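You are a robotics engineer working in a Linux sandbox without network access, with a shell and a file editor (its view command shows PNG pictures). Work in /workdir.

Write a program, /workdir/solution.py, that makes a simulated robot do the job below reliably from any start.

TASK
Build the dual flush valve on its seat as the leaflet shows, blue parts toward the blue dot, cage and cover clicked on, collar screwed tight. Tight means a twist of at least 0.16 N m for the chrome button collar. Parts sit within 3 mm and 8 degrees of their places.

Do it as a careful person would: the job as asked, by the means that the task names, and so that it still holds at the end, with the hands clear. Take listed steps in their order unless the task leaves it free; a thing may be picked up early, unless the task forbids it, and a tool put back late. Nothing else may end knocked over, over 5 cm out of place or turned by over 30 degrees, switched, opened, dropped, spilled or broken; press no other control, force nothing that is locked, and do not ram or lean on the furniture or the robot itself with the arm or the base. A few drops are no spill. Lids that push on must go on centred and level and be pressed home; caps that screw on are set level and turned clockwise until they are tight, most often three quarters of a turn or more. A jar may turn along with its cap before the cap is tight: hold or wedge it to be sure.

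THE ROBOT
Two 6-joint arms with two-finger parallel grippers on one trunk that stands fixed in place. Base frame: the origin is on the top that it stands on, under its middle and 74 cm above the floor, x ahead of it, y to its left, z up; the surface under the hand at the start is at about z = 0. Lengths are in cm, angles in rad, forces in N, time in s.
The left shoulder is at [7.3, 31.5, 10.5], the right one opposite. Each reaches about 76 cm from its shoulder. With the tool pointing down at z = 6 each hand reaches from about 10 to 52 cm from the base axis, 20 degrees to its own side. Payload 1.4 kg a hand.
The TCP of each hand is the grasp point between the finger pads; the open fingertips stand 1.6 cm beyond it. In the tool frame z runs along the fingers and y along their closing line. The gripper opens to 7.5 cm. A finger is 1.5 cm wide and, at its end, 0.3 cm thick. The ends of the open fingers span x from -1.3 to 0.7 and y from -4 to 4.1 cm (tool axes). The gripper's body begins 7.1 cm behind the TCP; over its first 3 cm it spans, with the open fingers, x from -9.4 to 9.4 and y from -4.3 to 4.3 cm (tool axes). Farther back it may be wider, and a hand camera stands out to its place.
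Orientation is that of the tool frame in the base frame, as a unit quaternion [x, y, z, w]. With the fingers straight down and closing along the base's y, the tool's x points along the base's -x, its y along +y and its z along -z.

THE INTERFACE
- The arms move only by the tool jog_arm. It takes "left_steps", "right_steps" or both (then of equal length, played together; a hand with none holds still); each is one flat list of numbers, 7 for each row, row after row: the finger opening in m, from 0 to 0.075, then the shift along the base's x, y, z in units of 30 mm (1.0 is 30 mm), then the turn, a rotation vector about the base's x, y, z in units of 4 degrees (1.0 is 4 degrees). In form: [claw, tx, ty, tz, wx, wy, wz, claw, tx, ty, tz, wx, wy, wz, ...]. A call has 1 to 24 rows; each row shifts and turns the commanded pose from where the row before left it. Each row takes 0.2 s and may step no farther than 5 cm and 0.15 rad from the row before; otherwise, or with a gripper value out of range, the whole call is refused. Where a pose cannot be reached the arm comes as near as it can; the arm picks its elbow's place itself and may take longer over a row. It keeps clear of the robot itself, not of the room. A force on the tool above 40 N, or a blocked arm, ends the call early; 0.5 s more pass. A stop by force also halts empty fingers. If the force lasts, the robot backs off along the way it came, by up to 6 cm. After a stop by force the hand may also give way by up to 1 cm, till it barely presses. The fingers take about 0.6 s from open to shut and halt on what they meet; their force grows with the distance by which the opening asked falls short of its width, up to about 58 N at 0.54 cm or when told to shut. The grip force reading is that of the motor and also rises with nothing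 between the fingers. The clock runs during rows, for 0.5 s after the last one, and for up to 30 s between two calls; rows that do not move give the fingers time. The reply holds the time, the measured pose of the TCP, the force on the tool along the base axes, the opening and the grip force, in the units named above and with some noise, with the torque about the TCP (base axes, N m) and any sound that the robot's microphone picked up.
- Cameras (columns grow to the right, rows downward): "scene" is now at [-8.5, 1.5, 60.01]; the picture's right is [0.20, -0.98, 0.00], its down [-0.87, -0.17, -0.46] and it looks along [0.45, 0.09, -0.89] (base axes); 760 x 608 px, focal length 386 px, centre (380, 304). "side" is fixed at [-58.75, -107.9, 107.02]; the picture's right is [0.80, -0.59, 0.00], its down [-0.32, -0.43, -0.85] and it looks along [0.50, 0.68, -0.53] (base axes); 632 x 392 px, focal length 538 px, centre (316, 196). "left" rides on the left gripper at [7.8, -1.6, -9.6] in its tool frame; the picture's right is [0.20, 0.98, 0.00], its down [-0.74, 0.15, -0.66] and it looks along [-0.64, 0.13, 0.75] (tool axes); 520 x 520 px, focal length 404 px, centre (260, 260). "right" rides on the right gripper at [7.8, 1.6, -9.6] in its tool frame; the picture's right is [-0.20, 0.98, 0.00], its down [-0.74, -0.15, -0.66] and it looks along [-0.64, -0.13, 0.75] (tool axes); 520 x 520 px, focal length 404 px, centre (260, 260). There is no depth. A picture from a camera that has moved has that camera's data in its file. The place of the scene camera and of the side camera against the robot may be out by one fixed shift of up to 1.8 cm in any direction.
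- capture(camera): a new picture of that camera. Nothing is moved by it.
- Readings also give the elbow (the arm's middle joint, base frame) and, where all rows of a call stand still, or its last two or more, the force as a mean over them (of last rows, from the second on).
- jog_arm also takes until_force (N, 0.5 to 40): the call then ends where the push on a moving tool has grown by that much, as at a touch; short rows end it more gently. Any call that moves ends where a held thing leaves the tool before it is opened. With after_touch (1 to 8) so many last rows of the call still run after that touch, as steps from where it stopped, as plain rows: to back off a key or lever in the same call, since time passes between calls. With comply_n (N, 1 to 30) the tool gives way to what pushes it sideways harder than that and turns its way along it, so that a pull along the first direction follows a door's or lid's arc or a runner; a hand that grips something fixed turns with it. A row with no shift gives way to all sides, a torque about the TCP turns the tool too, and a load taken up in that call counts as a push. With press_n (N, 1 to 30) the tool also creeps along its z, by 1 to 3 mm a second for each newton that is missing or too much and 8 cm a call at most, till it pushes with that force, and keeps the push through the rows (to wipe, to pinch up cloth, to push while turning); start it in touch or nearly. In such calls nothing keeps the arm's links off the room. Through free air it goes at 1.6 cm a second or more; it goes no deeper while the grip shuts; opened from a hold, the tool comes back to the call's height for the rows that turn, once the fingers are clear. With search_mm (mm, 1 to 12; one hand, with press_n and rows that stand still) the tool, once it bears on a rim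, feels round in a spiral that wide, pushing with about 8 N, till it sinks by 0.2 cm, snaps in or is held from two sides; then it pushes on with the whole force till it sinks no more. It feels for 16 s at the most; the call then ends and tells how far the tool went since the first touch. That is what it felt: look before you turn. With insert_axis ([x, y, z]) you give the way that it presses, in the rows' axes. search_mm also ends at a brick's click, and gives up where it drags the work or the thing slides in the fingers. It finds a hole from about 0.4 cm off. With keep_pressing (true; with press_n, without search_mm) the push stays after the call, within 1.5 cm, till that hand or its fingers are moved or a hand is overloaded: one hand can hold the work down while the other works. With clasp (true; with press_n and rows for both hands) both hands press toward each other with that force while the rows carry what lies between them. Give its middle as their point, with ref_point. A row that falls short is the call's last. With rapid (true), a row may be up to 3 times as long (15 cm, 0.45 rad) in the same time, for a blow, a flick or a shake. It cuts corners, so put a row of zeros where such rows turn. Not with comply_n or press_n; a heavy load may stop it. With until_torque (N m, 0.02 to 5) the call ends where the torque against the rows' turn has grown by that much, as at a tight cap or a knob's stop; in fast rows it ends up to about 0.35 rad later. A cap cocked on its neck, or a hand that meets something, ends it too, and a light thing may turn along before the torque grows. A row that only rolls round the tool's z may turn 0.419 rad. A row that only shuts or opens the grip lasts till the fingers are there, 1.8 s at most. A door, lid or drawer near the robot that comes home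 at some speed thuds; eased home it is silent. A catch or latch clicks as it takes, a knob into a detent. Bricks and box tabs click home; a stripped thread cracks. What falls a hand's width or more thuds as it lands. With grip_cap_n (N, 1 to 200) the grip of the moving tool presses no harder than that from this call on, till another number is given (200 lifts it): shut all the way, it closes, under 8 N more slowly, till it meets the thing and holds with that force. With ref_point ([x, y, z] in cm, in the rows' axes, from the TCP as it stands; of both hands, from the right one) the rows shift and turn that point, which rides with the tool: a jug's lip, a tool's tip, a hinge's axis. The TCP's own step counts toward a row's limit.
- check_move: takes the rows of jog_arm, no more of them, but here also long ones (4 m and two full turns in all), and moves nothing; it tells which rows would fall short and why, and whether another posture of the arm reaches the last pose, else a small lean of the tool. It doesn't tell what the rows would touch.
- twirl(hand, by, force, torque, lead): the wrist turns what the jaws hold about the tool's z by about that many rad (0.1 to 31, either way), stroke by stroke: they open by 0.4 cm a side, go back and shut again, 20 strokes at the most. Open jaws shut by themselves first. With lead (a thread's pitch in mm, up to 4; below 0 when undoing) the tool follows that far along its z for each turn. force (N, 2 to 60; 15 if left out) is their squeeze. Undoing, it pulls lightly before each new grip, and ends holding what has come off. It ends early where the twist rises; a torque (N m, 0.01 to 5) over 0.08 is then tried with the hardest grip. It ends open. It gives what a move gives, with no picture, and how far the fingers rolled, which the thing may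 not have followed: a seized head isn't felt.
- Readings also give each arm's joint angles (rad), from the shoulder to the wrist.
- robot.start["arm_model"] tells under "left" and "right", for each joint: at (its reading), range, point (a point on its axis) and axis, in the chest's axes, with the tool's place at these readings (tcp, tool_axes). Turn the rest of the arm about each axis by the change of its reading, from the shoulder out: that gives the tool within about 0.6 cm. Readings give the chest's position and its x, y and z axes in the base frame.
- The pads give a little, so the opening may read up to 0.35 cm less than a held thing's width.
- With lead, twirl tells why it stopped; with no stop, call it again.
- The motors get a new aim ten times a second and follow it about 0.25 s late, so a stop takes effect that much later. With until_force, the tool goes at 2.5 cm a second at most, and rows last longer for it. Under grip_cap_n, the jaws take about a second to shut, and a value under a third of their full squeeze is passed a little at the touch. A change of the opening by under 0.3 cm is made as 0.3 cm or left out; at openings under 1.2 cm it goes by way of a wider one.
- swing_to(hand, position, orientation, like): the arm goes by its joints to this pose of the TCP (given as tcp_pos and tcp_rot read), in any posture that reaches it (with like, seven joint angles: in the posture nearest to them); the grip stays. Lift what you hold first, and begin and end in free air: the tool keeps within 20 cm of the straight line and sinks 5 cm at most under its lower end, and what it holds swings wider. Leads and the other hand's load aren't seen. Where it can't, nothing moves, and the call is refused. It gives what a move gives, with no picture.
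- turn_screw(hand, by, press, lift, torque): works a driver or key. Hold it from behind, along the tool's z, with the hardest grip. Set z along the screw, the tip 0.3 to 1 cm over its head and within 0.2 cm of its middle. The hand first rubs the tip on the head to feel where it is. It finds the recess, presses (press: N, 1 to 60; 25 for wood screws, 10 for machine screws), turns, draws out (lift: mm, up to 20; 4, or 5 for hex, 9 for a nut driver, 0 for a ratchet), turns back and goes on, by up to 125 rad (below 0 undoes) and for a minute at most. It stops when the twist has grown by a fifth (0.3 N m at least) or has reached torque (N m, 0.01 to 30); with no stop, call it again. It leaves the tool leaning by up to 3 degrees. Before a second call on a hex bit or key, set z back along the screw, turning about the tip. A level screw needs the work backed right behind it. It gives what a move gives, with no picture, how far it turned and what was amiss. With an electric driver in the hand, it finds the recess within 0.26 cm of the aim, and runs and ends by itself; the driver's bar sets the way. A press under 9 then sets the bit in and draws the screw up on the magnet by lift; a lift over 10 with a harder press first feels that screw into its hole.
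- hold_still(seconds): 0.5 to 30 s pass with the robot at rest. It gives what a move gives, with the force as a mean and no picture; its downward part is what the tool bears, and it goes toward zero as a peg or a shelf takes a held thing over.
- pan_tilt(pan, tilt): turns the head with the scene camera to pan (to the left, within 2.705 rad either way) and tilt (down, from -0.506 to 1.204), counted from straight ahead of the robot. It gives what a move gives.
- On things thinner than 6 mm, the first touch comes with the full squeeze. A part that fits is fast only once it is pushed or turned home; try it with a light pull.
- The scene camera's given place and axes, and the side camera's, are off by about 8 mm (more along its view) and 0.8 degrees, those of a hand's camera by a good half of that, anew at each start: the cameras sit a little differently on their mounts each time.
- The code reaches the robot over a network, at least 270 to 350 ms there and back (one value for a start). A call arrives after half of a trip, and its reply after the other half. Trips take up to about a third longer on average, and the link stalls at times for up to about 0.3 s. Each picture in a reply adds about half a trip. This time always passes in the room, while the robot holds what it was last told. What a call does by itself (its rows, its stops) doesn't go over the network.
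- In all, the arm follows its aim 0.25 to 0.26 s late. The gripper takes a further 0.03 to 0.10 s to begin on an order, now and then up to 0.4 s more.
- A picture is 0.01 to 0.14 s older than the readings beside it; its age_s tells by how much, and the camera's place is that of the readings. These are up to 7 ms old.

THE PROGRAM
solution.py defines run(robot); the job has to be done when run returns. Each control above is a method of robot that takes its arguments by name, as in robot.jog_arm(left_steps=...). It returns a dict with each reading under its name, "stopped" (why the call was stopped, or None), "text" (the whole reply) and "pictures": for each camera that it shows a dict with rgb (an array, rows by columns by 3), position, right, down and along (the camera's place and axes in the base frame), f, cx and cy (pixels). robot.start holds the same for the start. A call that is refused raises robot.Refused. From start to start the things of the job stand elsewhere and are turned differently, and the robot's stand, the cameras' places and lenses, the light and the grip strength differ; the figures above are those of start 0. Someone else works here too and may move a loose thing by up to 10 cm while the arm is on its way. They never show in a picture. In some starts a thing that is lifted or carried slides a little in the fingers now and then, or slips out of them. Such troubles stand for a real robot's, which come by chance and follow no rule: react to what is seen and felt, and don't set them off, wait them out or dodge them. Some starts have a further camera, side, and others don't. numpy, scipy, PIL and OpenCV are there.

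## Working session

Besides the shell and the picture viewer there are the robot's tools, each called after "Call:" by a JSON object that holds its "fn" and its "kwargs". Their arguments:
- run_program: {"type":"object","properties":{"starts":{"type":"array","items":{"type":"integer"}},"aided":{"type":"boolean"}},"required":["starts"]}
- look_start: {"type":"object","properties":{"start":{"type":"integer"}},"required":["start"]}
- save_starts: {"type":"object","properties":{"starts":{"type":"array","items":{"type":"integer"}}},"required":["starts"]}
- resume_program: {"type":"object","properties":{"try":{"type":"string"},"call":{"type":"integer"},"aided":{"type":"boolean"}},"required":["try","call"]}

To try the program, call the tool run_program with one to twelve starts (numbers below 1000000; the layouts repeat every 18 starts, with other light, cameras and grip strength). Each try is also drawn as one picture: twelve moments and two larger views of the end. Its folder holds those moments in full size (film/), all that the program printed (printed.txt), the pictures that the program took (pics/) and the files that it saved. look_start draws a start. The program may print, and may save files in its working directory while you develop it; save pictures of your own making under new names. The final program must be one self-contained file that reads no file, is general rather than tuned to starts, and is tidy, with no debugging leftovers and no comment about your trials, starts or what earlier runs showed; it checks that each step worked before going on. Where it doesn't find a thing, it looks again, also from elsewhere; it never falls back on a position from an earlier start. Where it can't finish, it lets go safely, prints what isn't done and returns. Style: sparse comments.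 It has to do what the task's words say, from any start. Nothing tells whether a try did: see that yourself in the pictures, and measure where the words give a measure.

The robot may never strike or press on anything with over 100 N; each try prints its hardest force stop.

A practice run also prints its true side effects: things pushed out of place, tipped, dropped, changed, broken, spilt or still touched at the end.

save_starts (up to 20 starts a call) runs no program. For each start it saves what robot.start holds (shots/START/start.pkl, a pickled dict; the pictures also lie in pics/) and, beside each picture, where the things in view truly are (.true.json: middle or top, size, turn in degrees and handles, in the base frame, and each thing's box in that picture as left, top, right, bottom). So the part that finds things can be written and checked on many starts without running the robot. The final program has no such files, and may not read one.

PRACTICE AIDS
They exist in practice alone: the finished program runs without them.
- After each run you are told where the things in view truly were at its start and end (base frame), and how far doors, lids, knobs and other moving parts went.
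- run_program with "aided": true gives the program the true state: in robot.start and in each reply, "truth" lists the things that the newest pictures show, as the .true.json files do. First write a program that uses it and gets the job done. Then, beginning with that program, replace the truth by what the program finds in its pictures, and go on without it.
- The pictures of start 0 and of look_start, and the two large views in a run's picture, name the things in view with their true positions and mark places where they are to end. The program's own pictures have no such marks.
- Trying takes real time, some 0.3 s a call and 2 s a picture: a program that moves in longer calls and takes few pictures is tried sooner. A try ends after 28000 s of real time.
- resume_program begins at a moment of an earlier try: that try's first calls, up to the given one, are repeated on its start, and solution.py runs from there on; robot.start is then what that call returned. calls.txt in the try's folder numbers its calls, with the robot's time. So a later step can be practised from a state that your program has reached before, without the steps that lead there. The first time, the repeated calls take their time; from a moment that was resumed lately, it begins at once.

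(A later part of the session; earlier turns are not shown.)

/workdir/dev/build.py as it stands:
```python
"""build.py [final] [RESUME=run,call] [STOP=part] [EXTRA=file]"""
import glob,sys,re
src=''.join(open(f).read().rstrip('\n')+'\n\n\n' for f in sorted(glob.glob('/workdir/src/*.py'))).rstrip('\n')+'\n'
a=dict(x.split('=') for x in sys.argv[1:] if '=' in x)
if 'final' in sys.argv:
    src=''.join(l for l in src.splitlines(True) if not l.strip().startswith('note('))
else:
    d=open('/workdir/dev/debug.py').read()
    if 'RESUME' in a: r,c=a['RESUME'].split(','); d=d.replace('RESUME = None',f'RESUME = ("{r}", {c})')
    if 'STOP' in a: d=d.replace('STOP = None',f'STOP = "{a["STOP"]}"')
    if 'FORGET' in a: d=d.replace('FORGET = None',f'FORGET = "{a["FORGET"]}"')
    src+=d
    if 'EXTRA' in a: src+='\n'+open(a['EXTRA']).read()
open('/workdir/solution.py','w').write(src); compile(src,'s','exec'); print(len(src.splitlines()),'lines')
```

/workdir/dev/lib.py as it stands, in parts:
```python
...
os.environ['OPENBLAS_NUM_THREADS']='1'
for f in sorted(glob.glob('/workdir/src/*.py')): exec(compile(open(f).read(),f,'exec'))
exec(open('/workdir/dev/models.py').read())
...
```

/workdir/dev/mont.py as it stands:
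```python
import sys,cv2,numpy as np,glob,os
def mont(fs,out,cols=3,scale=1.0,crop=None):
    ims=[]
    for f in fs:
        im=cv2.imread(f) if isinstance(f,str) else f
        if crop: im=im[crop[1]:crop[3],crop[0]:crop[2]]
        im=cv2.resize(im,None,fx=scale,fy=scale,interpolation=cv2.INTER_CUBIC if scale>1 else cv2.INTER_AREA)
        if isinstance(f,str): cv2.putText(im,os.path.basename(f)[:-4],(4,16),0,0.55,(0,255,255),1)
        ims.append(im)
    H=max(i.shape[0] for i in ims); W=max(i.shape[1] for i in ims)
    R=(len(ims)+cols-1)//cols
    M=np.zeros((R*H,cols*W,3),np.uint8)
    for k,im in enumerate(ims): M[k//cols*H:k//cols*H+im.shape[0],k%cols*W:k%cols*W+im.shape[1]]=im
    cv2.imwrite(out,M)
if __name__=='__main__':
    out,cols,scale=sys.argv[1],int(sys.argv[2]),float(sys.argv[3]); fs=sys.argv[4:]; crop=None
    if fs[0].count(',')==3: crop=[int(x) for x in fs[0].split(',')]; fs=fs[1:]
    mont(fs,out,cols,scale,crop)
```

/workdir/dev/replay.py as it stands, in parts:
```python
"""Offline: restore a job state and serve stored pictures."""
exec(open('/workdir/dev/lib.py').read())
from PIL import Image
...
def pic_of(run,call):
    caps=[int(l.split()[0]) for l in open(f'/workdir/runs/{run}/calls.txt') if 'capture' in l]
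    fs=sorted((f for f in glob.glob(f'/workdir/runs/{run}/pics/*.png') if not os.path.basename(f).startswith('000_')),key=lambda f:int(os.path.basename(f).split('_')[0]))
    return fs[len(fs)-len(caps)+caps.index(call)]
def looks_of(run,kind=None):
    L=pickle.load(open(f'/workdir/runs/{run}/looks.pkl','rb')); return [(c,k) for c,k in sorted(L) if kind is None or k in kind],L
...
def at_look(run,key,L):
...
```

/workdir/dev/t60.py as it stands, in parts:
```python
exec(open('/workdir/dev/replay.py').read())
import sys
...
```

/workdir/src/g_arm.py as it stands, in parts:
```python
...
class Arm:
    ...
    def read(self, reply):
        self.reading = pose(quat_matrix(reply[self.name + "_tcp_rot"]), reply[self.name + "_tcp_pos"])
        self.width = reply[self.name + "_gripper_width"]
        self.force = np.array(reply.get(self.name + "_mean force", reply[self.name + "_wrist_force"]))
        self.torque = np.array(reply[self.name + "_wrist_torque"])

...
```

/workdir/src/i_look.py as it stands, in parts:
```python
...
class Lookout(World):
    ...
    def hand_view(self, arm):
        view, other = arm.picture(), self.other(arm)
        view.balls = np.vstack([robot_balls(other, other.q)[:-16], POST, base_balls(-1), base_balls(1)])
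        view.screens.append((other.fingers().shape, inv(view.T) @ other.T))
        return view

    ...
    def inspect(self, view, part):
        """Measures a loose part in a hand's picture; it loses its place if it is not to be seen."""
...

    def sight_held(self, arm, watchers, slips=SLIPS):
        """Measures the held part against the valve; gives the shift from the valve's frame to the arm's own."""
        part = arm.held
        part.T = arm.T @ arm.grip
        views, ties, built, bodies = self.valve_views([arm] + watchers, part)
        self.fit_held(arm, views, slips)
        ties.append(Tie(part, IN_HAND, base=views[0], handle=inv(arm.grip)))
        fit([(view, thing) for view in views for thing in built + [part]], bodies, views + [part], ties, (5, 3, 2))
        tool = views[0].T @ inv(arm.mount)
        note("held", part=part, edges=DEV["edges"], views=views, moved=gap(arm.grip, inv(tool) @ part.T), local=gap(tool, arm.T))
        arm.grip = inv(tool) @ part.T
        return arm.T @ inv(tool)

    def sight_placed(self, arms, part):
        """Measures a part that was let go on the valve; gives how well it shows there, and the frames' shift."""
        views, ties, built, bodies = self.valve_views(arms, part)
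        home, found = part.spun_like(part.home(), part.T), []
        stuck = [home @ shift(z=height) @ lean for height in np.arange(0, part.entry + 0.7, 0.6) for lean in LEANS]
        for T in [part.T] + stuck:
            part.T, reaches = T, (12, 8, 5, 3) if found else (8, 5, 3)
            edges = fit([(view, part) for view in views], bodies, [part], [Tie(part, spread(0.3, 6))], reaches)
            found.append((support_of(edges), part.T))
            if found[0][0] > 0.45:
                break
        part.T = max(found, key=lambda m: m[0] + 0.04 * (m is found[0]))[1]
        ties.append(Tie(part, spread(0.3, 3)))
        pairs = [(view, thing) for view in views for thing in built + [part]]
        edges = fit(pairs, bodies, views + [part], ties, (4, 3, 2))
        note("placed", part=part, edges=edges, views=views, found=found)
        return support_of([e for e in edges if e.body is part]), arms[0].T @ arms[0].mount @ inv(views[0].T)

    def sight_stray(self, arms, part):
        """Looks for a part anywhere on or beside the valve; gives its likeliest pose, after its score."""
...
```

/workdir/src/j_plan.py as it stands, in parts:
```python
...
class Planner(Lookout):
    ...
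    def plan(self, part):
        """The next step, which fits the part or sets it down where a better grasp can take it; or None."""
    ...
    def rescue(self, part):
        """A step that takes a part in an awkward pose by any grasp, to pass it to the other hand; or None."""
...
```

```bash
cd /workdir && cat dev/lib.py && cat > dev/t62.py <<'EOF'
import sys,hashlib
lib=open('/workdir/dev/lib.py').read().replace('/workdir/src/',sys.argv[1])
rp=open('/workdir/dev/replay.py').read().split('\n',2)[2]
exec(lib); exec(rp)
h=lambda *a: hashlib.md5(np.concatenate([np.ravel(x) for x in a]).round(5).tobytes()).hexdigest()[:6]
run='067_start107'
keys,L=looks_of(run)
seen={}
for key in keys:
    k=key[1]; seen[k]=seen.get(k,0)+1
    if k=='plan' and seen[k]%3==1:
        job,a=at_look(run,key,L); s=job.plan(*a); print(key,s.arm.name,s.then,h(s.T,s.G,s.goal))
        if seen[k]==1:
            s=job.rescue(*a); print('rescue',h(s.T,s.G))
    if k=='sight_held' and seen[k]%6==1:
        job,a=at_look(run,key,L); print(key,h(job.sight_held(*a[:2]),a[0].grip))
    if k=='sight_placed' and seen[k]%4==1:
        job,a=at_look(run,key,L); print(key,h(*job.sight_placed(*a),a[1].T))
        if seen[k]==1:
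            job,a=at_look(run,key,L); print('stray',h(*job.sight_stray(*a)))
    if k=='inspect' and seen[k]%4==1:
        job,a=at_look(run,key,L); f=pic_of(run,key[0]); job.robot.robot.queue=[f]
        try: job.inspect(job.hand_view([x for x in job.arms if x.name in f][0]),a[1]); print(key,h(a[1].T))
        except Trouble as t: print(key,t)
EOF
(python3 dev/t62.py /workdir/src_067/ > /tmp/o1 2>&1 &) ; python3 dev/t62.py /workdir/src/ > /tmp/o2 2>&1; sleep 8; diff /tmp/o1 /tmp/o2 && cat /tmp/o2
```

```text
import pickle,glob,json,time,sys,os
os.environ['OPENBLAS_NUM_THREADS']='1'
for f in sorted(glob.glob('/workdir/src/*.py')): exec(compile(open(f).read(),f,'exec'))
exec(open('/workdir/dev/models.py').read())
from mont import mont
np.set_printoptions(precision=2,suppress=True,linewidth=170)
def draw(view,found,scale=2,box=None,col=None):
    pts=np.vstack([e.view.project(move(e.body.T,e.local)) for e in found if e.view is view]+[np.zeros((0,2))])
    if box is None:
        lo=np.maximum(pts.min(0)-15,0).astype(int); hi=np.minimum(pts.max(0)+15,view.size).astype(int)
    else: lo,hi=np.array(box[:2]),np.array(box[2:])
    im=cv2.resize(view.rgb[lo[1]:hi[1],lo[0]:hi[0],::-1],None,fx=scale,fy=scale,interpolation=cv2.INTER_CUBIC)
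    for e in found:
        if e.view is not view or not len(e.local): continue
        px=e.view.project(move(e.body.T,e.local))
        ok=(e.score*np.exp(-0.5*(e.misses()/1.0)**2)).max(1)>0.25 if hasattr(e,'score') else np.ones(len(px),bool)
        for p,o in zip(px,ok):
            q=((p-lo+0.5)*scale-0.5)*16; cv2.circle(im,(int(q[0]),int(q[1])),20,(255,0,255) if o else (0,255,255),-1,cv2.LINE_AA,4)
    return im
def aim(v,b,bodies,reach=45,step=1.5):
    e=Edges(v,b,bodies)
    if len(e.local)<10: return 0
    d,sc=e.best_shift(reach,step)
    c=move(b.T,b.shape.middle); v.T=pose(turn_onto(v.rays(v.project(c)+d),unit(c-v.T[:3,3]))@v.T[:3,:3],v.T[:3,3])
    return sc
def ba(make,p,items,fixed=(),reaches=(8,6,4,3,2.5,2),extra=(),sp=0.3):
    """items: (view, body, ties, other bodies); views are free"""
    keys=[k for k in p if k not in fixed]; p0=dict(p); n=len(keys)
    for reach in reaches:
        sh=make(p); sh2=[make({**p,k:p[k]+1e-5}) for k in keys]
        data=[]
        for v,b,ties,others in items:
            b.shape=sh; e=Edges(v,b,[b]+others)
            if len(e.local)<10: continue
            e.search(reach); eye=move(inv(b.T),v.T[:3,3]); base=sh.edges(eye)[0]
            D=[]
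            for s2 in sh2:
                q=s2.edges(eye)[0]
                D.append((q[e.index]-base[e.index])/1e-5 if q.shape==base.shape else np.zeros_like(e.local))
            data.append((e,np.stack(D,-1),ties))
        for blur in np.maximum(reach*np.array([0.6,0.45,0.33,0.25,0.25]),0.6):
            S=np.eye(n)/sp**2; gs=np.array([(p[k]-p0[k])/sp**2 for k in keys]); back=[]
            for e,D,ties in data:
                miss,w=e.matched(blur); w=np.sqrt(w)/max(1,blur); Jb,Jv=e.slopes()
                Jp=np.einsum('ni,nik->nk',Jb[:,:3]@e.body.T[:3,:3],D)*w[:,None]; Jv=Jv*w[:,None]; r=-miss*w
                A=Jv.T@Jv; ga=Jv.T@r
                for t in ties:
                    er,sl=t.linear(); J=sl[id(e.view)]; A+=J.T@J; ga+=J.T@er
                B=Jv.T@Jp; Ai=np.linalg.inv(A)
                S+=Jp.T@Jp-B.T@Ai@B; gs+=Jp.T@r-B.T@Ai@ga; back.append((Ai,B,ga))
            dp=-np.linalg.solve(S,gs)
            for k,x in zip(keys,dp): p[k]+=x
            for (e,D,_),(Ai,B,ga) in zip(data,back):
                e.view.T=nudge(e.view.T,-Ai@(ga+B@dp)); e.local=e.local+D@dp
    sd=np.sqrt(np.diag(np.linalg.inv(S)))
    print(' '.join(f"{k}={p[k]:.3f}" + (f"(±{s:.2f})" if s>0.015 else '') for k,s in zip(keys,sd)))
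    print('support',np.array([e.support()[0] for e,_,_ in data]))
    return [e for e,_,_ in data]

SH={'washer':ring(RED,1.1,2.4,1.0,0.1,0.1).done(),'tube':tube_shape(),'cage':cage_shape(),'blue float':ring(BLUE,.34,1.8,4.2,.2,.15).done(.25),'green float':ring(GREEN,.34,1.5,2.6,.2,.15).done(.25),'cover':cover_shape(),'collar':collar_shape(),'blue rod':rod_shape(BLUE),'green rod':rod_shape(GREEN),'blue button':button_shape(BLUE),'green button':button_shape(GREEN),'leaflet':leaflet_shape()}
def short(n):
    w=n.split(); return w[0]+' '+w[-1] if w[0] in('blue','green') else w[-1]
def truth_pose(t):
    n=short(t['name']); R=rz(t['yaw']*DEG); c=np.array([0,0,t['size'][2]/2])
    if n=='cage' and t['tilt']>45: R=R@rz(PI)@rx(-95*DEG)
    if n=='leaflet': R=R@rz(PI/2)
    if 'button' in n: c[0]=1.05
    return pose(R,t['centre']-R@c)
def start_truth(k):
    out={}
    for f in glob.glob(f'/workdir/shots/{k}/pics/000_*.true.json'):
        t=json.load(open(f)); t=t if isinstance(t,list) else t['things']
        for x in t: out[short(x['name'])]=truth_pose(x)
    return out
DBG=False
def note(tag,**k): pass
0a1,11
> (49, 'plan') left fit_part 988e79
> rescue f22859
> (51, 'inspect') 97b0d1
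> Traceback (most recent call last):
>   File "/workdir/dev/t62.py", line 16, in <module>
>     job,a=at_look(run,key,L); print(key,h(job.sight_held(*a[:2]),a[0].grip))
>                                           ~~~~~~~~~~~~~~^^^^^^^^
>   File "/workdir/src/i_look.py", line 327, in sight_held
>     note("held", part=part, edges=DEV["edges"], views=views, moved=gap(arm.grip, inv(tool) @ part.T), local=gap(tool, arm.T))
>                                   ^^^
> NameError: name 'DEV' is not defined. Did you mean: 'DEG'?
```

```bash
cd /workdir && echo "DEV={'edges':None}" >> dev/lib.py && sleep 20; python3 dev/t62.py /workdir/src_067/ > /tmp/o1 2>&1 &
cd /workdir; sleep 1; python3 dev/t62.py /workdir/src/ > /tmp/o2 2>&1; wait; diff /tmp/o1 /tmp/o2 && cat /tmp/o2
```

```text
(49, 'plan') left fit_part 988e79
rescue f22859
(51, 'inspect') 97b0d1
(72, 'sight_held') d5b04b
(94, 'sight_placed') 0ca87b
stray 7d75ca
(96, 'plan') left fit_part abe5ad
(128, 'inspect') 608561
(158, 'sight_held') 855c39
(181, 'plan') left fit_part 6e974f
(231, 'inspect') 95737f
(247, 'sight_held') 31eeb4
(257, 'plan') left fit_part e16d7f
(289, 'sight_placed') 94b90e
(336, 'sight_held') a3b1fb
(354, 'plan') left fit_part 280145
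(358, 'inspect') 9f869f
(394, 'sight_held') 58b848
(499, 'sight_placed') e5bf26
(515, 'plan') left fit_part 843152
(544, 'inspect') c3d17c
(552, 'sight_held') 8e04c8
```

```bash
cd /workdir && cp -r src src_068 && python3 dev/build.py
```

```text
2894 lines
```

Call:
{"fn": "run_program", "kwargs": {"starts": [110,111,112,113,114,115,116,117,118,119,120,121]}}

```text
start 110: the program ran to its end; ended at 1772 s after 665 calls; force stops 0; side effects: none; picture: runs/068_start110/film.png
truly, at the start (base frame, cm): red valve washer middle [21.7, -11.9, 0.5], turned -60.0 degrees; grey lift tube middle [40.4, 26.6, 3.9], turned 131.0 degrees; blue float middle [34.4, 18.3, 2.1], turned -161.0 degrees; green float middle [47.6, -25.3, 1.3], turned -23.0 degrees; blue push rod middle [27.3, -24.6, 2.5], turned -90.0 degrees; blue dotted button middle [25.2, 11.6, 1.1], turned 111.0 degrees; green push rod middle [27.3, -28.8, 2.5], turned -90.0 degrees; green dotted button middle [47.7, -9.5, 1.1], turned -178.0 degrees; valve cage middle [20.4, -43.2, 3.1], turned 108.0 degrees; grey valve cover middle [44.8, 13.5, 1.2], turned 109.0 degrees; chrome button collar middle [36.2, -19.9, 1.7], turned 6.0 degrees; valve leaflet middle [61.8, -4.5, 13.3], turned -91.0 degrees
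truly, at the end (base frame, cm): red valve washer middle [33.3, -3.2, 2.9], turned -67.0 degrees; grey lift tube middle [42.3, -8.6, 2.0], turned 171.0 degrees; blue float middle [47.0, -11.7, 1.8], turned 10.0 degrees; green float middle [37.6, -14.3, 4.4], turned 158.0 degrees; blue push rod middle [44.4, -18.7, 2.5], turned -171.0 degrees; blue dotted button middle [19.6, -48.7, 1.0], turned 121.0 degrees; green push rod middle [46.0, -23.3, 0.3], turned -83.0 degrees; green dotted button middle [49.3, -9.1, 1.1], turned -174.0 degrees; valve cage middle [42.2, -12.5, 3.2], turned -168.0 degrees; grey valve cover middle [43.2, -17.2, 2.9], turned 12.0 degrees; chrome button collar middle [43.4, -18.6, 2.9], turned 26.0 degrees
Trying again: the left arm stopped short (the cover slipped out)
Trying again: the blue button cannot be lined up
Trying again: no grasp brings the blue button to its place
Trying again: no grasp brings the blue button to its place
Trying again: the blue button is not where it was seen
Trying again: the blue button is not where it was seen
Trying again: the blue button does not stay in one place
Trying again: no grasp brings the blue button to its place
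Trying again: no grasp brings the blue button to its place
Stopped: gave up on the blue button. Not fitted: blue button, green button.

start 111: the program ran to its end; ended at 1399 s after 550 calls; force stops 0; side effects: none; picture: runs/068_start111/film.png
truly, at the start (base frame, cm): red valve washer middle [13.4, 19.7, 0.5], turned -130.0 degrees; grey lift tube middle [25.7, 31.4, 3.9], turned 112.0 degrees; blue float middle [20.4, 1.0, 2.1], turned -127.0 degrees; green float middle [47.5, -8.8, 1.3], turned -42.0 degrees; blue push rod middle [27.3, -29.6, 2.5], turned -90.0 degrees; blue dotted button middle [24.8, 9.3, 1.1], turned 151.0 degrees; green push rod middle [27.3, -33.8, 2.5], turned -90.0 degrees; green dotted button middle [20.8, -15.8, 1.1], turned -101.0 degrees; valve cage middle [42.5, -26.6, 3.1], turned -13.0 degrees; grey valve cover middle [41.0, 22.2, 1.2], turned -38.0 degrees; chrome button collar middle [50.4, -42.7, 1.7], turned -139.0 degrees; valve leaflet middle [63.0, -6.9, 13.3], turned -90.0 degrees
truly, at the end (base frame, cm): red valve washer middle [33.2, -8.2, 2.9], turned -174.0 degrees; grey lift tube middle [33.2, -8.2, 6.7], turned 37.0 degrees; blue float middle [33.3, -3.2, 7.5], turned -112.0 degrees; green float middle [33.3, -13.2, 6.7], turned 3.0 degrees; blue dotted button middle [33.3, -7.1, 15.8], turned 92.0 degrees; green dotted button middle [33.3, -9.2, 15.8], turned -88.0 degrees; valve cage middle [33.3, -8.2, 7.6], turned -90.0 degrees; grey valve cover middle [33.3, -8.2, 12.4], turned -90.0 degrees; chrome button collar middle [33.3, -8.2, 13.8], turned -90.0 degrees
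The valve is built.

start 112: the program ran to its end; ended at 1447 s after 543 calls; force stops 0; side effects: none; picture: runs/068_start112/film.png
truly, at the start (base frame, cm): red valve washer middle [39.4, 15.2, 0.5], turned 16.0 degrees; grey lift tube middle [29.4, 29.9, 3.9], turned -75.0 degrees; blue float middle [36.9, 40.2, 2.1], turned 165.0 degrees; green float middle [37.9, -1.2, 1.3], turned -19.0 degrees; blue push rod middle [22.3, -14.6, 2.5], turned -90.0 degrees; blue dotted button middle [12.0, 20.7, 1.1], turned 13.0 degrees; green push rod middle [22.3, -18.8, 2.5], turned -90.0 degrees; green dotted button middle [14.7, -9.5, 1.1], turned 165.0 degrees; valve cage middle [33.3, -11.9, 3.1], turned -107.0 degrees; grey valve cover middle [9.9, 11.2, 1.2], turned -170.0 degrees; chrome button collar middle [28.6, -31.1, 1.7], turned 123.0 degrees; valve leaflet middle [56.7, -2.0, 13.3], turned -87.0 degrees
truly, at the end (base frame, cm): red valve washer middle [28.3, 6.8, 2.9], turned 60.0 degrees; grey lift tube middle [28.3, 6.8, 6.7], turned -119.0 degrees; blue float middle [28.3, 11.8, 7.5], turned 63.0 degrees; green float middle [28.3, 1.8, 6.7], turned -97.0 degrees; blue push rod middle [28.3, 7.8, 14.0], turned -60.0 degrees; blue dotted button middle [28.2, 7.8, 15.8], turned 87.0 degrees; green push rod middle [28.3, 5.8, 14.0], turned -58.0 degrees; green dotted button middle [28.3, 5.7, 15.8], turned -93.0 degrees; valve cage middle [28.3, 6.8, 7.6], turned -90.0 degrees; grey valve cover middle [28.3, 6.8, 12.4], turned -90.0 degrees; chrome button collar middle [28.3, 6.8, 13.8], turned -159.0 degrees
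The valve is built.

start 113: the program ran to its end; ended at 1473 s after 561 calls; force stops 0; side effects: none; picture: runs/068_start113/film.png
truly, at the start (base frame, cm): red valve washer middle [29.5, -8.3, 0.5], turned -32.0 degrees; grey lift tube middle [13.0, 3.7, 3.9], turned 140.0 degrees; blue float middle [40.3, 3.4, 2.1], turned 32.0 degrees; green float middle [4.9, 15.2, 1.3], turned 127.0 degrees; blue push rod middle [22.3, -14.6, 2.5], turned -90.0 degrees; blue dotted button middle [42.7, 19.6, 1.1], turned 2.0 degrees; green push rod middle [22.3, -18.8, 2.5], turned -90.0 degrees; green dotted button middle [37.2, -2.9, 1.1], turned 23.0 degrees; valve cage middle [34.4, -25.9, 3.1], turned 137.0 degrees; grey valve cover middle [29.2, 44.0, 1.2], turned -106.0 degrees; chrome button collar middle [9.1, -14.8, 1.7], turned 143.0 degrees; valve leaflet middle [57.0, 7.7, 13.3], turned -84.0 degrees
truly, at the end (base frame, cm): red valve washer middle [28.3, 6.8, 2.9], turned -15.0 degrees; grey lift tube middle [28.2, 6.8, 6.7], turned 171.0 degrees; blue float middle [28.3, 11.7, 7.5], turned 2.0 degrees; green float middle [28.3, 1.7, 6.7], turned 127.0 degrees; blue dotted button middle [28.2, 7.9, 15.8], turned 89.0 degrees; green dotted button middle [28.2, 5.8, 15.8], turned -89.0 degrees; valve cage middle [28.3, 6.8, 7.6], turned -90.0 degrees; grey valve cover middle [28.3, 6.8, 12.4], turned 90.0 degrees; chrome button collar middle [28.3, 6.8, 13.8], turned 175.0 degrees
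The valve is built.

start 114: the program ran to its end; ended at 1405 s after 530 calls; force stops 0; side effects: none; picture: runs/068_start114/film.png
truly, at the start (base frame, cm): red valve washer middle [29.0, 48.7, 0.5], turned 17.0 degrees; grey lift tube middle [16.5, 39.5, 3.9], turned 96.0 degrees; blue float middle [16.4, 18.9, 2.1], turned -40.0 degrees; green float middle [15.0, 13.1, 1.3], turned 179.0 degrees; blue dotted button middle [27.1, 42.1, 1.1], turned -93.0 degrees; green dotted button middle [10.8, 2.0, 1.1], turned 45.0 degrees; valve cage middle [15.8, -9.4, 3.1], turned 9.0 degrees; grey valve cover middle [48.0, 48.5, 1.2], turned -54.0 degrees; chrome button collar middle [41.8, -0.8, 1.7], turned 97.0 degrees
truly, at the end (base frame, cm): red valve washer middle [33.3, 21.8, 2.9], turned -43.0 degrees; grey lift tube middle [33.3, 21.8, 6.7], turned 1.0 degrees; blue float middle [33.4, 26.8, 7.5], turned 127.0 degrees; green float middle [33.3, 16.7, 6.7], turned 149.0 degrees; blue dotted button middle [33.3, 22.9, 15.8], turned 88.0 degrees; green dotted button middle [33.3, 20.8, 15.8], turned -92.0 degrees; valve cage middle [33.3, 21.8, 7.6], turned -90.0 degrees; grey valve cover middle [33.3, 21.8, 12.4], turned -90.0 degrees; chrome button collar middle [33.3, 21.8, 13.8], turned 127.0 degrees; grey nozzle strip middle [24.8, -85.9, 0.8], turned -90.0 degrees
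The valve is built.

start 115: the program ran to its end; ended at 1463 s after 549 calls; force stops 0; side effects: none; picture: runs/068_start115/film.png
truly, at the start (base frame, cm): red valve washer middle [24.5, 34.1, 0.5], turned 163.0 degrees; grey lift tube middle [34.7, -13.6, 3.9], turned 76.0 degrees; blue float middle [25.7, 25.2, 2.1], turned -71.0 degrees; green float middle [26.3, 15.7, 1.3], turned 54.0 degrees; blue push rod middle [27.3, -19.6, 2.5], turned -90.0 degrees; blue dotted button middle [14.6, 5.7, 1.1], turned -5.0 degrees; green push rod middle [27.3, -23.8, 2.5], turned -90.0 degrees; green dotted button middle [17.0, -15.7, 1.1], turned 88.0 degrees; valve cage middle [14.9, -5.0, 3.1], turned -78.0 degrees; grey valve cover middle [47.1, 30.4, 1.2], turned 129.0 degrees; chrome button collar middle [48.5, -31.5, 1.7], turned -122.0 degrees; valve leaflet middle [59.7, -0.4, 13.3], turned -95.0 degrees
truly, at the end (base frame, cm): red valve washer middle [33.3, 1.8, 2.9], turned 106.0 degrees; grey lift tube middle [33.3, 1.8, 6.7], turned 116.0 degrees; blue float middle [33.3, 6.8, 7.5], turned -143.0 degrees; green float middle [33.3, -3.2, 6.7], turned 15.0 degrees; blue dotted button middle [33.3, 2.8, 15.8], turned 90.0 degrees; green dotted button middle [33.4, 0.8, 15.8], turned -90.0 degrees; valve cage middle [33.3, 1.8, 7.6], turned -90.0 degrees; grey valve cover middle [33.3, 1.8, 12.4], turned 90.0 degrees; chrome button collar middle [33.3, 1.8, 13.8], turned -76.0 degrees
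Trying again: the left arm stopped short (the cover slipped out)
The valve is built.

start 116: the program ran to its end; ended at 1538 s after 583 calls; force stops 0; side effects: none; picture: runs/068_start116/film.png
truly, at the start (base frame, cm): red valve washer middle [20.6, 13.1, 0.5], turned -35.0 degrees; grey lift tube middle [39.8, 38.2, 3.9], turned -156.0 degrees; blue float middle [13.0, 49.7, 2.1], turned 101.0 degrees; green float middle [22.6, 3.4, 1.3], turned -87.0 degrees; blue push rod middle [27.3, -9.6, 2.5], turned -90.0 degrees; blue dotted button middle [37.8, 46.9, 1.1], turned -41.0 degrees; green push rod middle [27.3, -13.8, 2.5], turned -90.0 degrees; green dotted button middle [52.3, -16.3, 1.1], turned 88.0 degrees; valve cage middle [34.3, -10.7, 3.1], turned -104.0 degrees; grey valve cover middle [21.1, 32.2, 1.2], turned 14.0 degrees; chrome button collar middle [36.8, -25.2, 1.7], turned 139.0 degrees; valve leaflet middle [54.7, 10.2, 13.3], turned -85.0 degrees
truly, at the end (base frame, cm): red valve washer middle [33.3, 11.8, 2.9], turned -16.0 degrees; grey lift tube middle [33.3, 11.8, 6.7], turned 154.0 degrees; blue float middle [33.3, 16.8, 7.5], turned -49.0 degrees; green float middle [33.3, 6.7, 6.7], turned -102.0 degrees; blue push rod middle [33.3, 12.8, 14.0], turned -61.0 degrees; blue dotted button middle [33.3, 12.8, 15.8], turned 89.0 degrees; green push rod middle [33.3, 10.8, 14.0], turned -45.0 degrees; green dotted button middle [33.3, 10.7, 15.8], turned -92.0 degrees; valve cage middle [33.3, 11.8, 7.6], turned -90.0 degrees; grey valve cover middle [33.3, 11.8, 12.4], turned -90.0 degrees; chrome button collar middle [33.3, 11.8, 13.8], turned 170.0 degrees
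The valve is built.

start 117: the program ran to its end; ended at 1396 s after 538 calls; force stops 0; side effects: none; picture: runs/068_start117/film.png
truly, at the start (base frame, cm): red valve washer middle [16.5, 1.4, 0.5], turned -171.0 degrees; grey lift tube middle [21.6, 9.3, 3.9], turned -5.0 degrees; blue float middle [11.0, 17.1, 2.1], turned -142.0 degrees; green float middle [20.2, -37.9, 1.3], turned -73.0 degrees; blue dotted button middle [41.7, 15.5, 1.1], turned 85.0 degrees; green dotted button middle [48.5, -17.0, 1.1], turned 171.0 degrees; valve cage middle [43.3, -31.4, 3.1], turned 3.0 degrees; grey valve cover middle [43.7, 22.0, 1.2], turned 175.0 degrees; chrome button collar middle [16.3, -13.2, 1.7], turned 44.0 degrees; valve leaflet middle [63.2, -5.0, 13.3], turned -86.0 degrees
truly, at the end (base frame, cm): red valve washer middle [33.3, -8.2, 2.9], turned 159.0 degrees; grey lift tube middle [33.3, -8.2, 6.7], turned -33.0 degrees; blue float middle [33.3, -3.2, 7.5], turned 172.0 degrees; green float middle [33.3, -13.2, 6.7], turned 81.0 degrees; blue dotted button middle [33.2, -7.2, 15.8], turned 89.0 degrees; green dotted button middle [33.3, -9.2, 15.8], turned -91.0 degrees; valve cage middle [33.3, -8.2, 7.6], turned -90.0 degrees; grey valve cover middle [33.3, -8.2, 12.4], turned 90.0 degrees; chrome button collar middle [33.3, -8.2, 13.8], turned 66.0 degrees
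The valve is built.

start 118: the program ran to its end; ended at 1292 s after 503 calls; force stops 0; side effects: none; picture: runs/068_start118/film.png
truly, at the start (base frame, cm): red valve washer middle [25.2, 13.3, 0.5], turned 123.0 degrees; grey lift tube middle [14.2, 15.2, 3.9], turned 76.0 degrees; blue float middle [21.3, 23.2, 2.1], turned -125.0 degrees; green float middle [30.2, -32.0, 1.3], turned -85.0 degrees; blue push rod middle [27.3, -19.6, 2.5], turned -90.0 degrees; blue dotted button middle [43.8, 16.3, 1.1], turned -6.0 degrees; green push rod middle [27.3, -23.8, 2.5], turned -90.0 degrees; green dotted button middle [38.1, -20.4, 1.1], turned -8.0 degrees; valve cage middle [13.7, -4.0, 3.1], turned -136.0 degrees; grey valve cover middle [38.7, 35.2, 1.2], turned 153.0 degrees; chrome button collar middle [30.0, -12.3, 1.7], turned -173.0 degrees; valve leaflet middle [59.1, -5.3, 13.3], turned -93.0 degrees
truly, at the end (base frame, cm): red valve washer middle [33.2, 1.8, 2.9], turned 113.0 degrees; grey lift tube middle [33.3, 1.8, 6.7], turned 63.0 degrees; blue float middle [33.3, 6.8, 7.5], turned 156.0 degrees; green float middle [33.3, -3.2, 6.7], turned 23.0 degrees; blue dotted button middle [33.3, 2.8, 15.8], turned 91.0 degrees; green dotted button middle [33.3, 0.8, 15.8], turned -89.0 degrees; valve cage middle [33.3, 1.8, 7.6], turned -90.0 degrees; grey valve cover middle [33.3, 1.8, 12.4], turned 90.0 degrees; chrome button collar middle [33.3, 1.8, 13.8], turned -172.0 degrees
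The valve is built.

start 119: the program ran to its end; ended at 1494 s after 593 calls; force stops 0; side effects: none; picture: runs/068_start119/film.png
truly, at the start (base frame, cm): red valve washer middle [17.1, -21.6, 0.5], turned 47.0 degrees; grey lift tube middle [39.5, -2.9, 3.9], turned -136.0 degrees; blue float middle [41.7, 5.8, 2.1], turned 84.0 degrees; green float middle [36.7, -61.5, 1.3], turned -98.0 degrees; blue push rod middle [27.3, -49.6, 2.5], turned -90.0 degrees; blue dotted button middle [22.8, -11.5, 1.1], turned 138.0 degrees; green push rod middle [27.3, -53.8, 2.5], turned -90.0 degrees; green dotted button middle [43.0, -55.6, 1.1], turned 78.0 degrees; valve cage middle [13.0, -47.5, 3.1], turned -44.0 degrees; grey valve cover middle [12.5, -3.4, 1.2], turned 61.0 degrees; chrome button collar middle [37.1, -42.0, 1.7], turned -17.0 degrees
truly, at the end (base frame, cm): red valve washer middle [33.3, -28.2, 2.9], turned 41.0 degrees; grey lift tube middle [33.4, -28.2, 6.7], turned 178.0 degrees; blue float middle [33.3, -23.2, 7.5], turned 113.0 degrees; green float middle [33.3, -33.2, 6.7], turned -129.0 degrees; blue dotted button middle [33.2, -27.2, 15.8], turned 88.0 degrees; green dotted button middle [33.4, -29.2, 15.8], turned -92.0 degrees; valve cage middle [33.3, -28.2, 7.6], turned -90.0 degrees; grey valve cover middle [33.3, -28.2, 12.4], turned -90.0 degrees; chrome button collar middle [33.3, -28.2, 13.8], turned -16.0 degrees
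The valve is built.

start 120: the program ran to its end; ended at 1313 s after 523 calls; force stops 0; side effects: none; picture: runs/068_start120/film.png
truly, at the start (base frame, cm): red valve washer middle [43.3, 23.5, 0.5], turned 72.0 degrees; grey lift tube middle [32.9, 22.4, 3.9], turned 112.0 degrees; blue float middle [45.5, 9.0, 2.1], turned -3.0 degrees; green float middle [27.7, -7.8, 1.3], turned 147.0 degrees; blue push rod middle [27.3, -19.6, 2.5], turned -90.0 degrees; blue dotted button middle [19.3, 5.0, 1.1], turned 83.0 degrees; green push rod middle [27.3, -23.8, 2.5], turned -90.0 degrees; green dotted button middle [15.9, -15.1, 1.1], turned -106.0 degrees; valve cage middle [39.8, -19.8, 3.1], turned 142.0 degrees; grey valve cover middle [38.9, 34.7, 1.2], turned 127.0 degrees; chrome button collar middle [20.0, -3.6, 1.7], turned 56.0 degrees; valve leaflet middle [62.5, 7.1, 13.3], turned -96.0 degrees
truly, at the end (base frame, cm): red valve washer middle [33.4, 1.8, 2.9], turned 31.0 degrees; grey lift tube middle [33.4, 1.9, 6.7], turned 82.0 degrees; blue float middle [33.3, 6.8, 7.5], turned -46.0 degrees; green float middle [33.3, -3.2, 6.7], turned 164.0 degrees; blue dotted button middle [33.2, 2.9, 15.8], turned 89.0 degrees; green dotted button middle [33.2, 0.8, 15.8], turned -92.0 degrees; valve cage middle [33.3, 1.8, 7.6], turned -90.0 degrees; grey valve cover middle [33.3, 1.8, 12.4], turned 90.0 degrees; chrome button collar middle [33.3, 1.8, 13.8], turned 61.0 degrees
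The valve is built.

start 121: the program ran to its end; ended at 1431 s after 559 calls; force stops 0; side effects: none; picture: runs/068_start121/film.png
truly, at the start (base frame, cm): red valve washer middle [22.0, 2.4, 0.5], turned 131.0 degrees; grey lift tube middle [20.3, 10.1, 3.9], turned 5.0 degrees; blue float middle [47.7, 33.9, 2.1], turned 142.0 degrees; green float middle [45.9, -21.3, 1.3], turned 31.0 degrees; blue dotted button middle [41.8, 19.7, 1.1], turned 168.0 degrees; green dotted button middle [57.5, -20.6, 1.1], turned 61.0 degrees; valve cage middle [13.9, -16.6, 3.1], turned 24.0 degrees; grey valve cover middle [30.0, 26.5, 1.2], turned 42.0 degrees; chrome button collar middle [35.5, -30.7, 1.7], turned 11.0 degrees; valve leaflet middle [58.8, 6.3, 13.3], turned -85.0 degrees
truly, at the end (base frame, cm): red valve washer middle [33.3, 1.8, 2.9], turned 146.0 degrees; grey lift tube middle [33.3, 1.8, 6.7], turned 9.0 degrees; blue float middle [33.3, 6.8, 7.5], turned 63.0 degrees; green float middle [33.3, -3.2, 6.7], turned 112.0 degrees; blue dotted button middle [33.2, 2.8, 15.8], turned 90.0 degrees; green dotted button middle [33.2, 0.8, 15.8], turned -91.0 degrees; valve cage middle [33.3, 1.8, 7.6], turned -90.0 degrees; grey valve cover middle [33.3, 1.8, 12.4], turned 90.0 degrees; chrome button collar middle [33.3, 1.8, 13.8], turned 57.0 degrees
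The valve is built.
```

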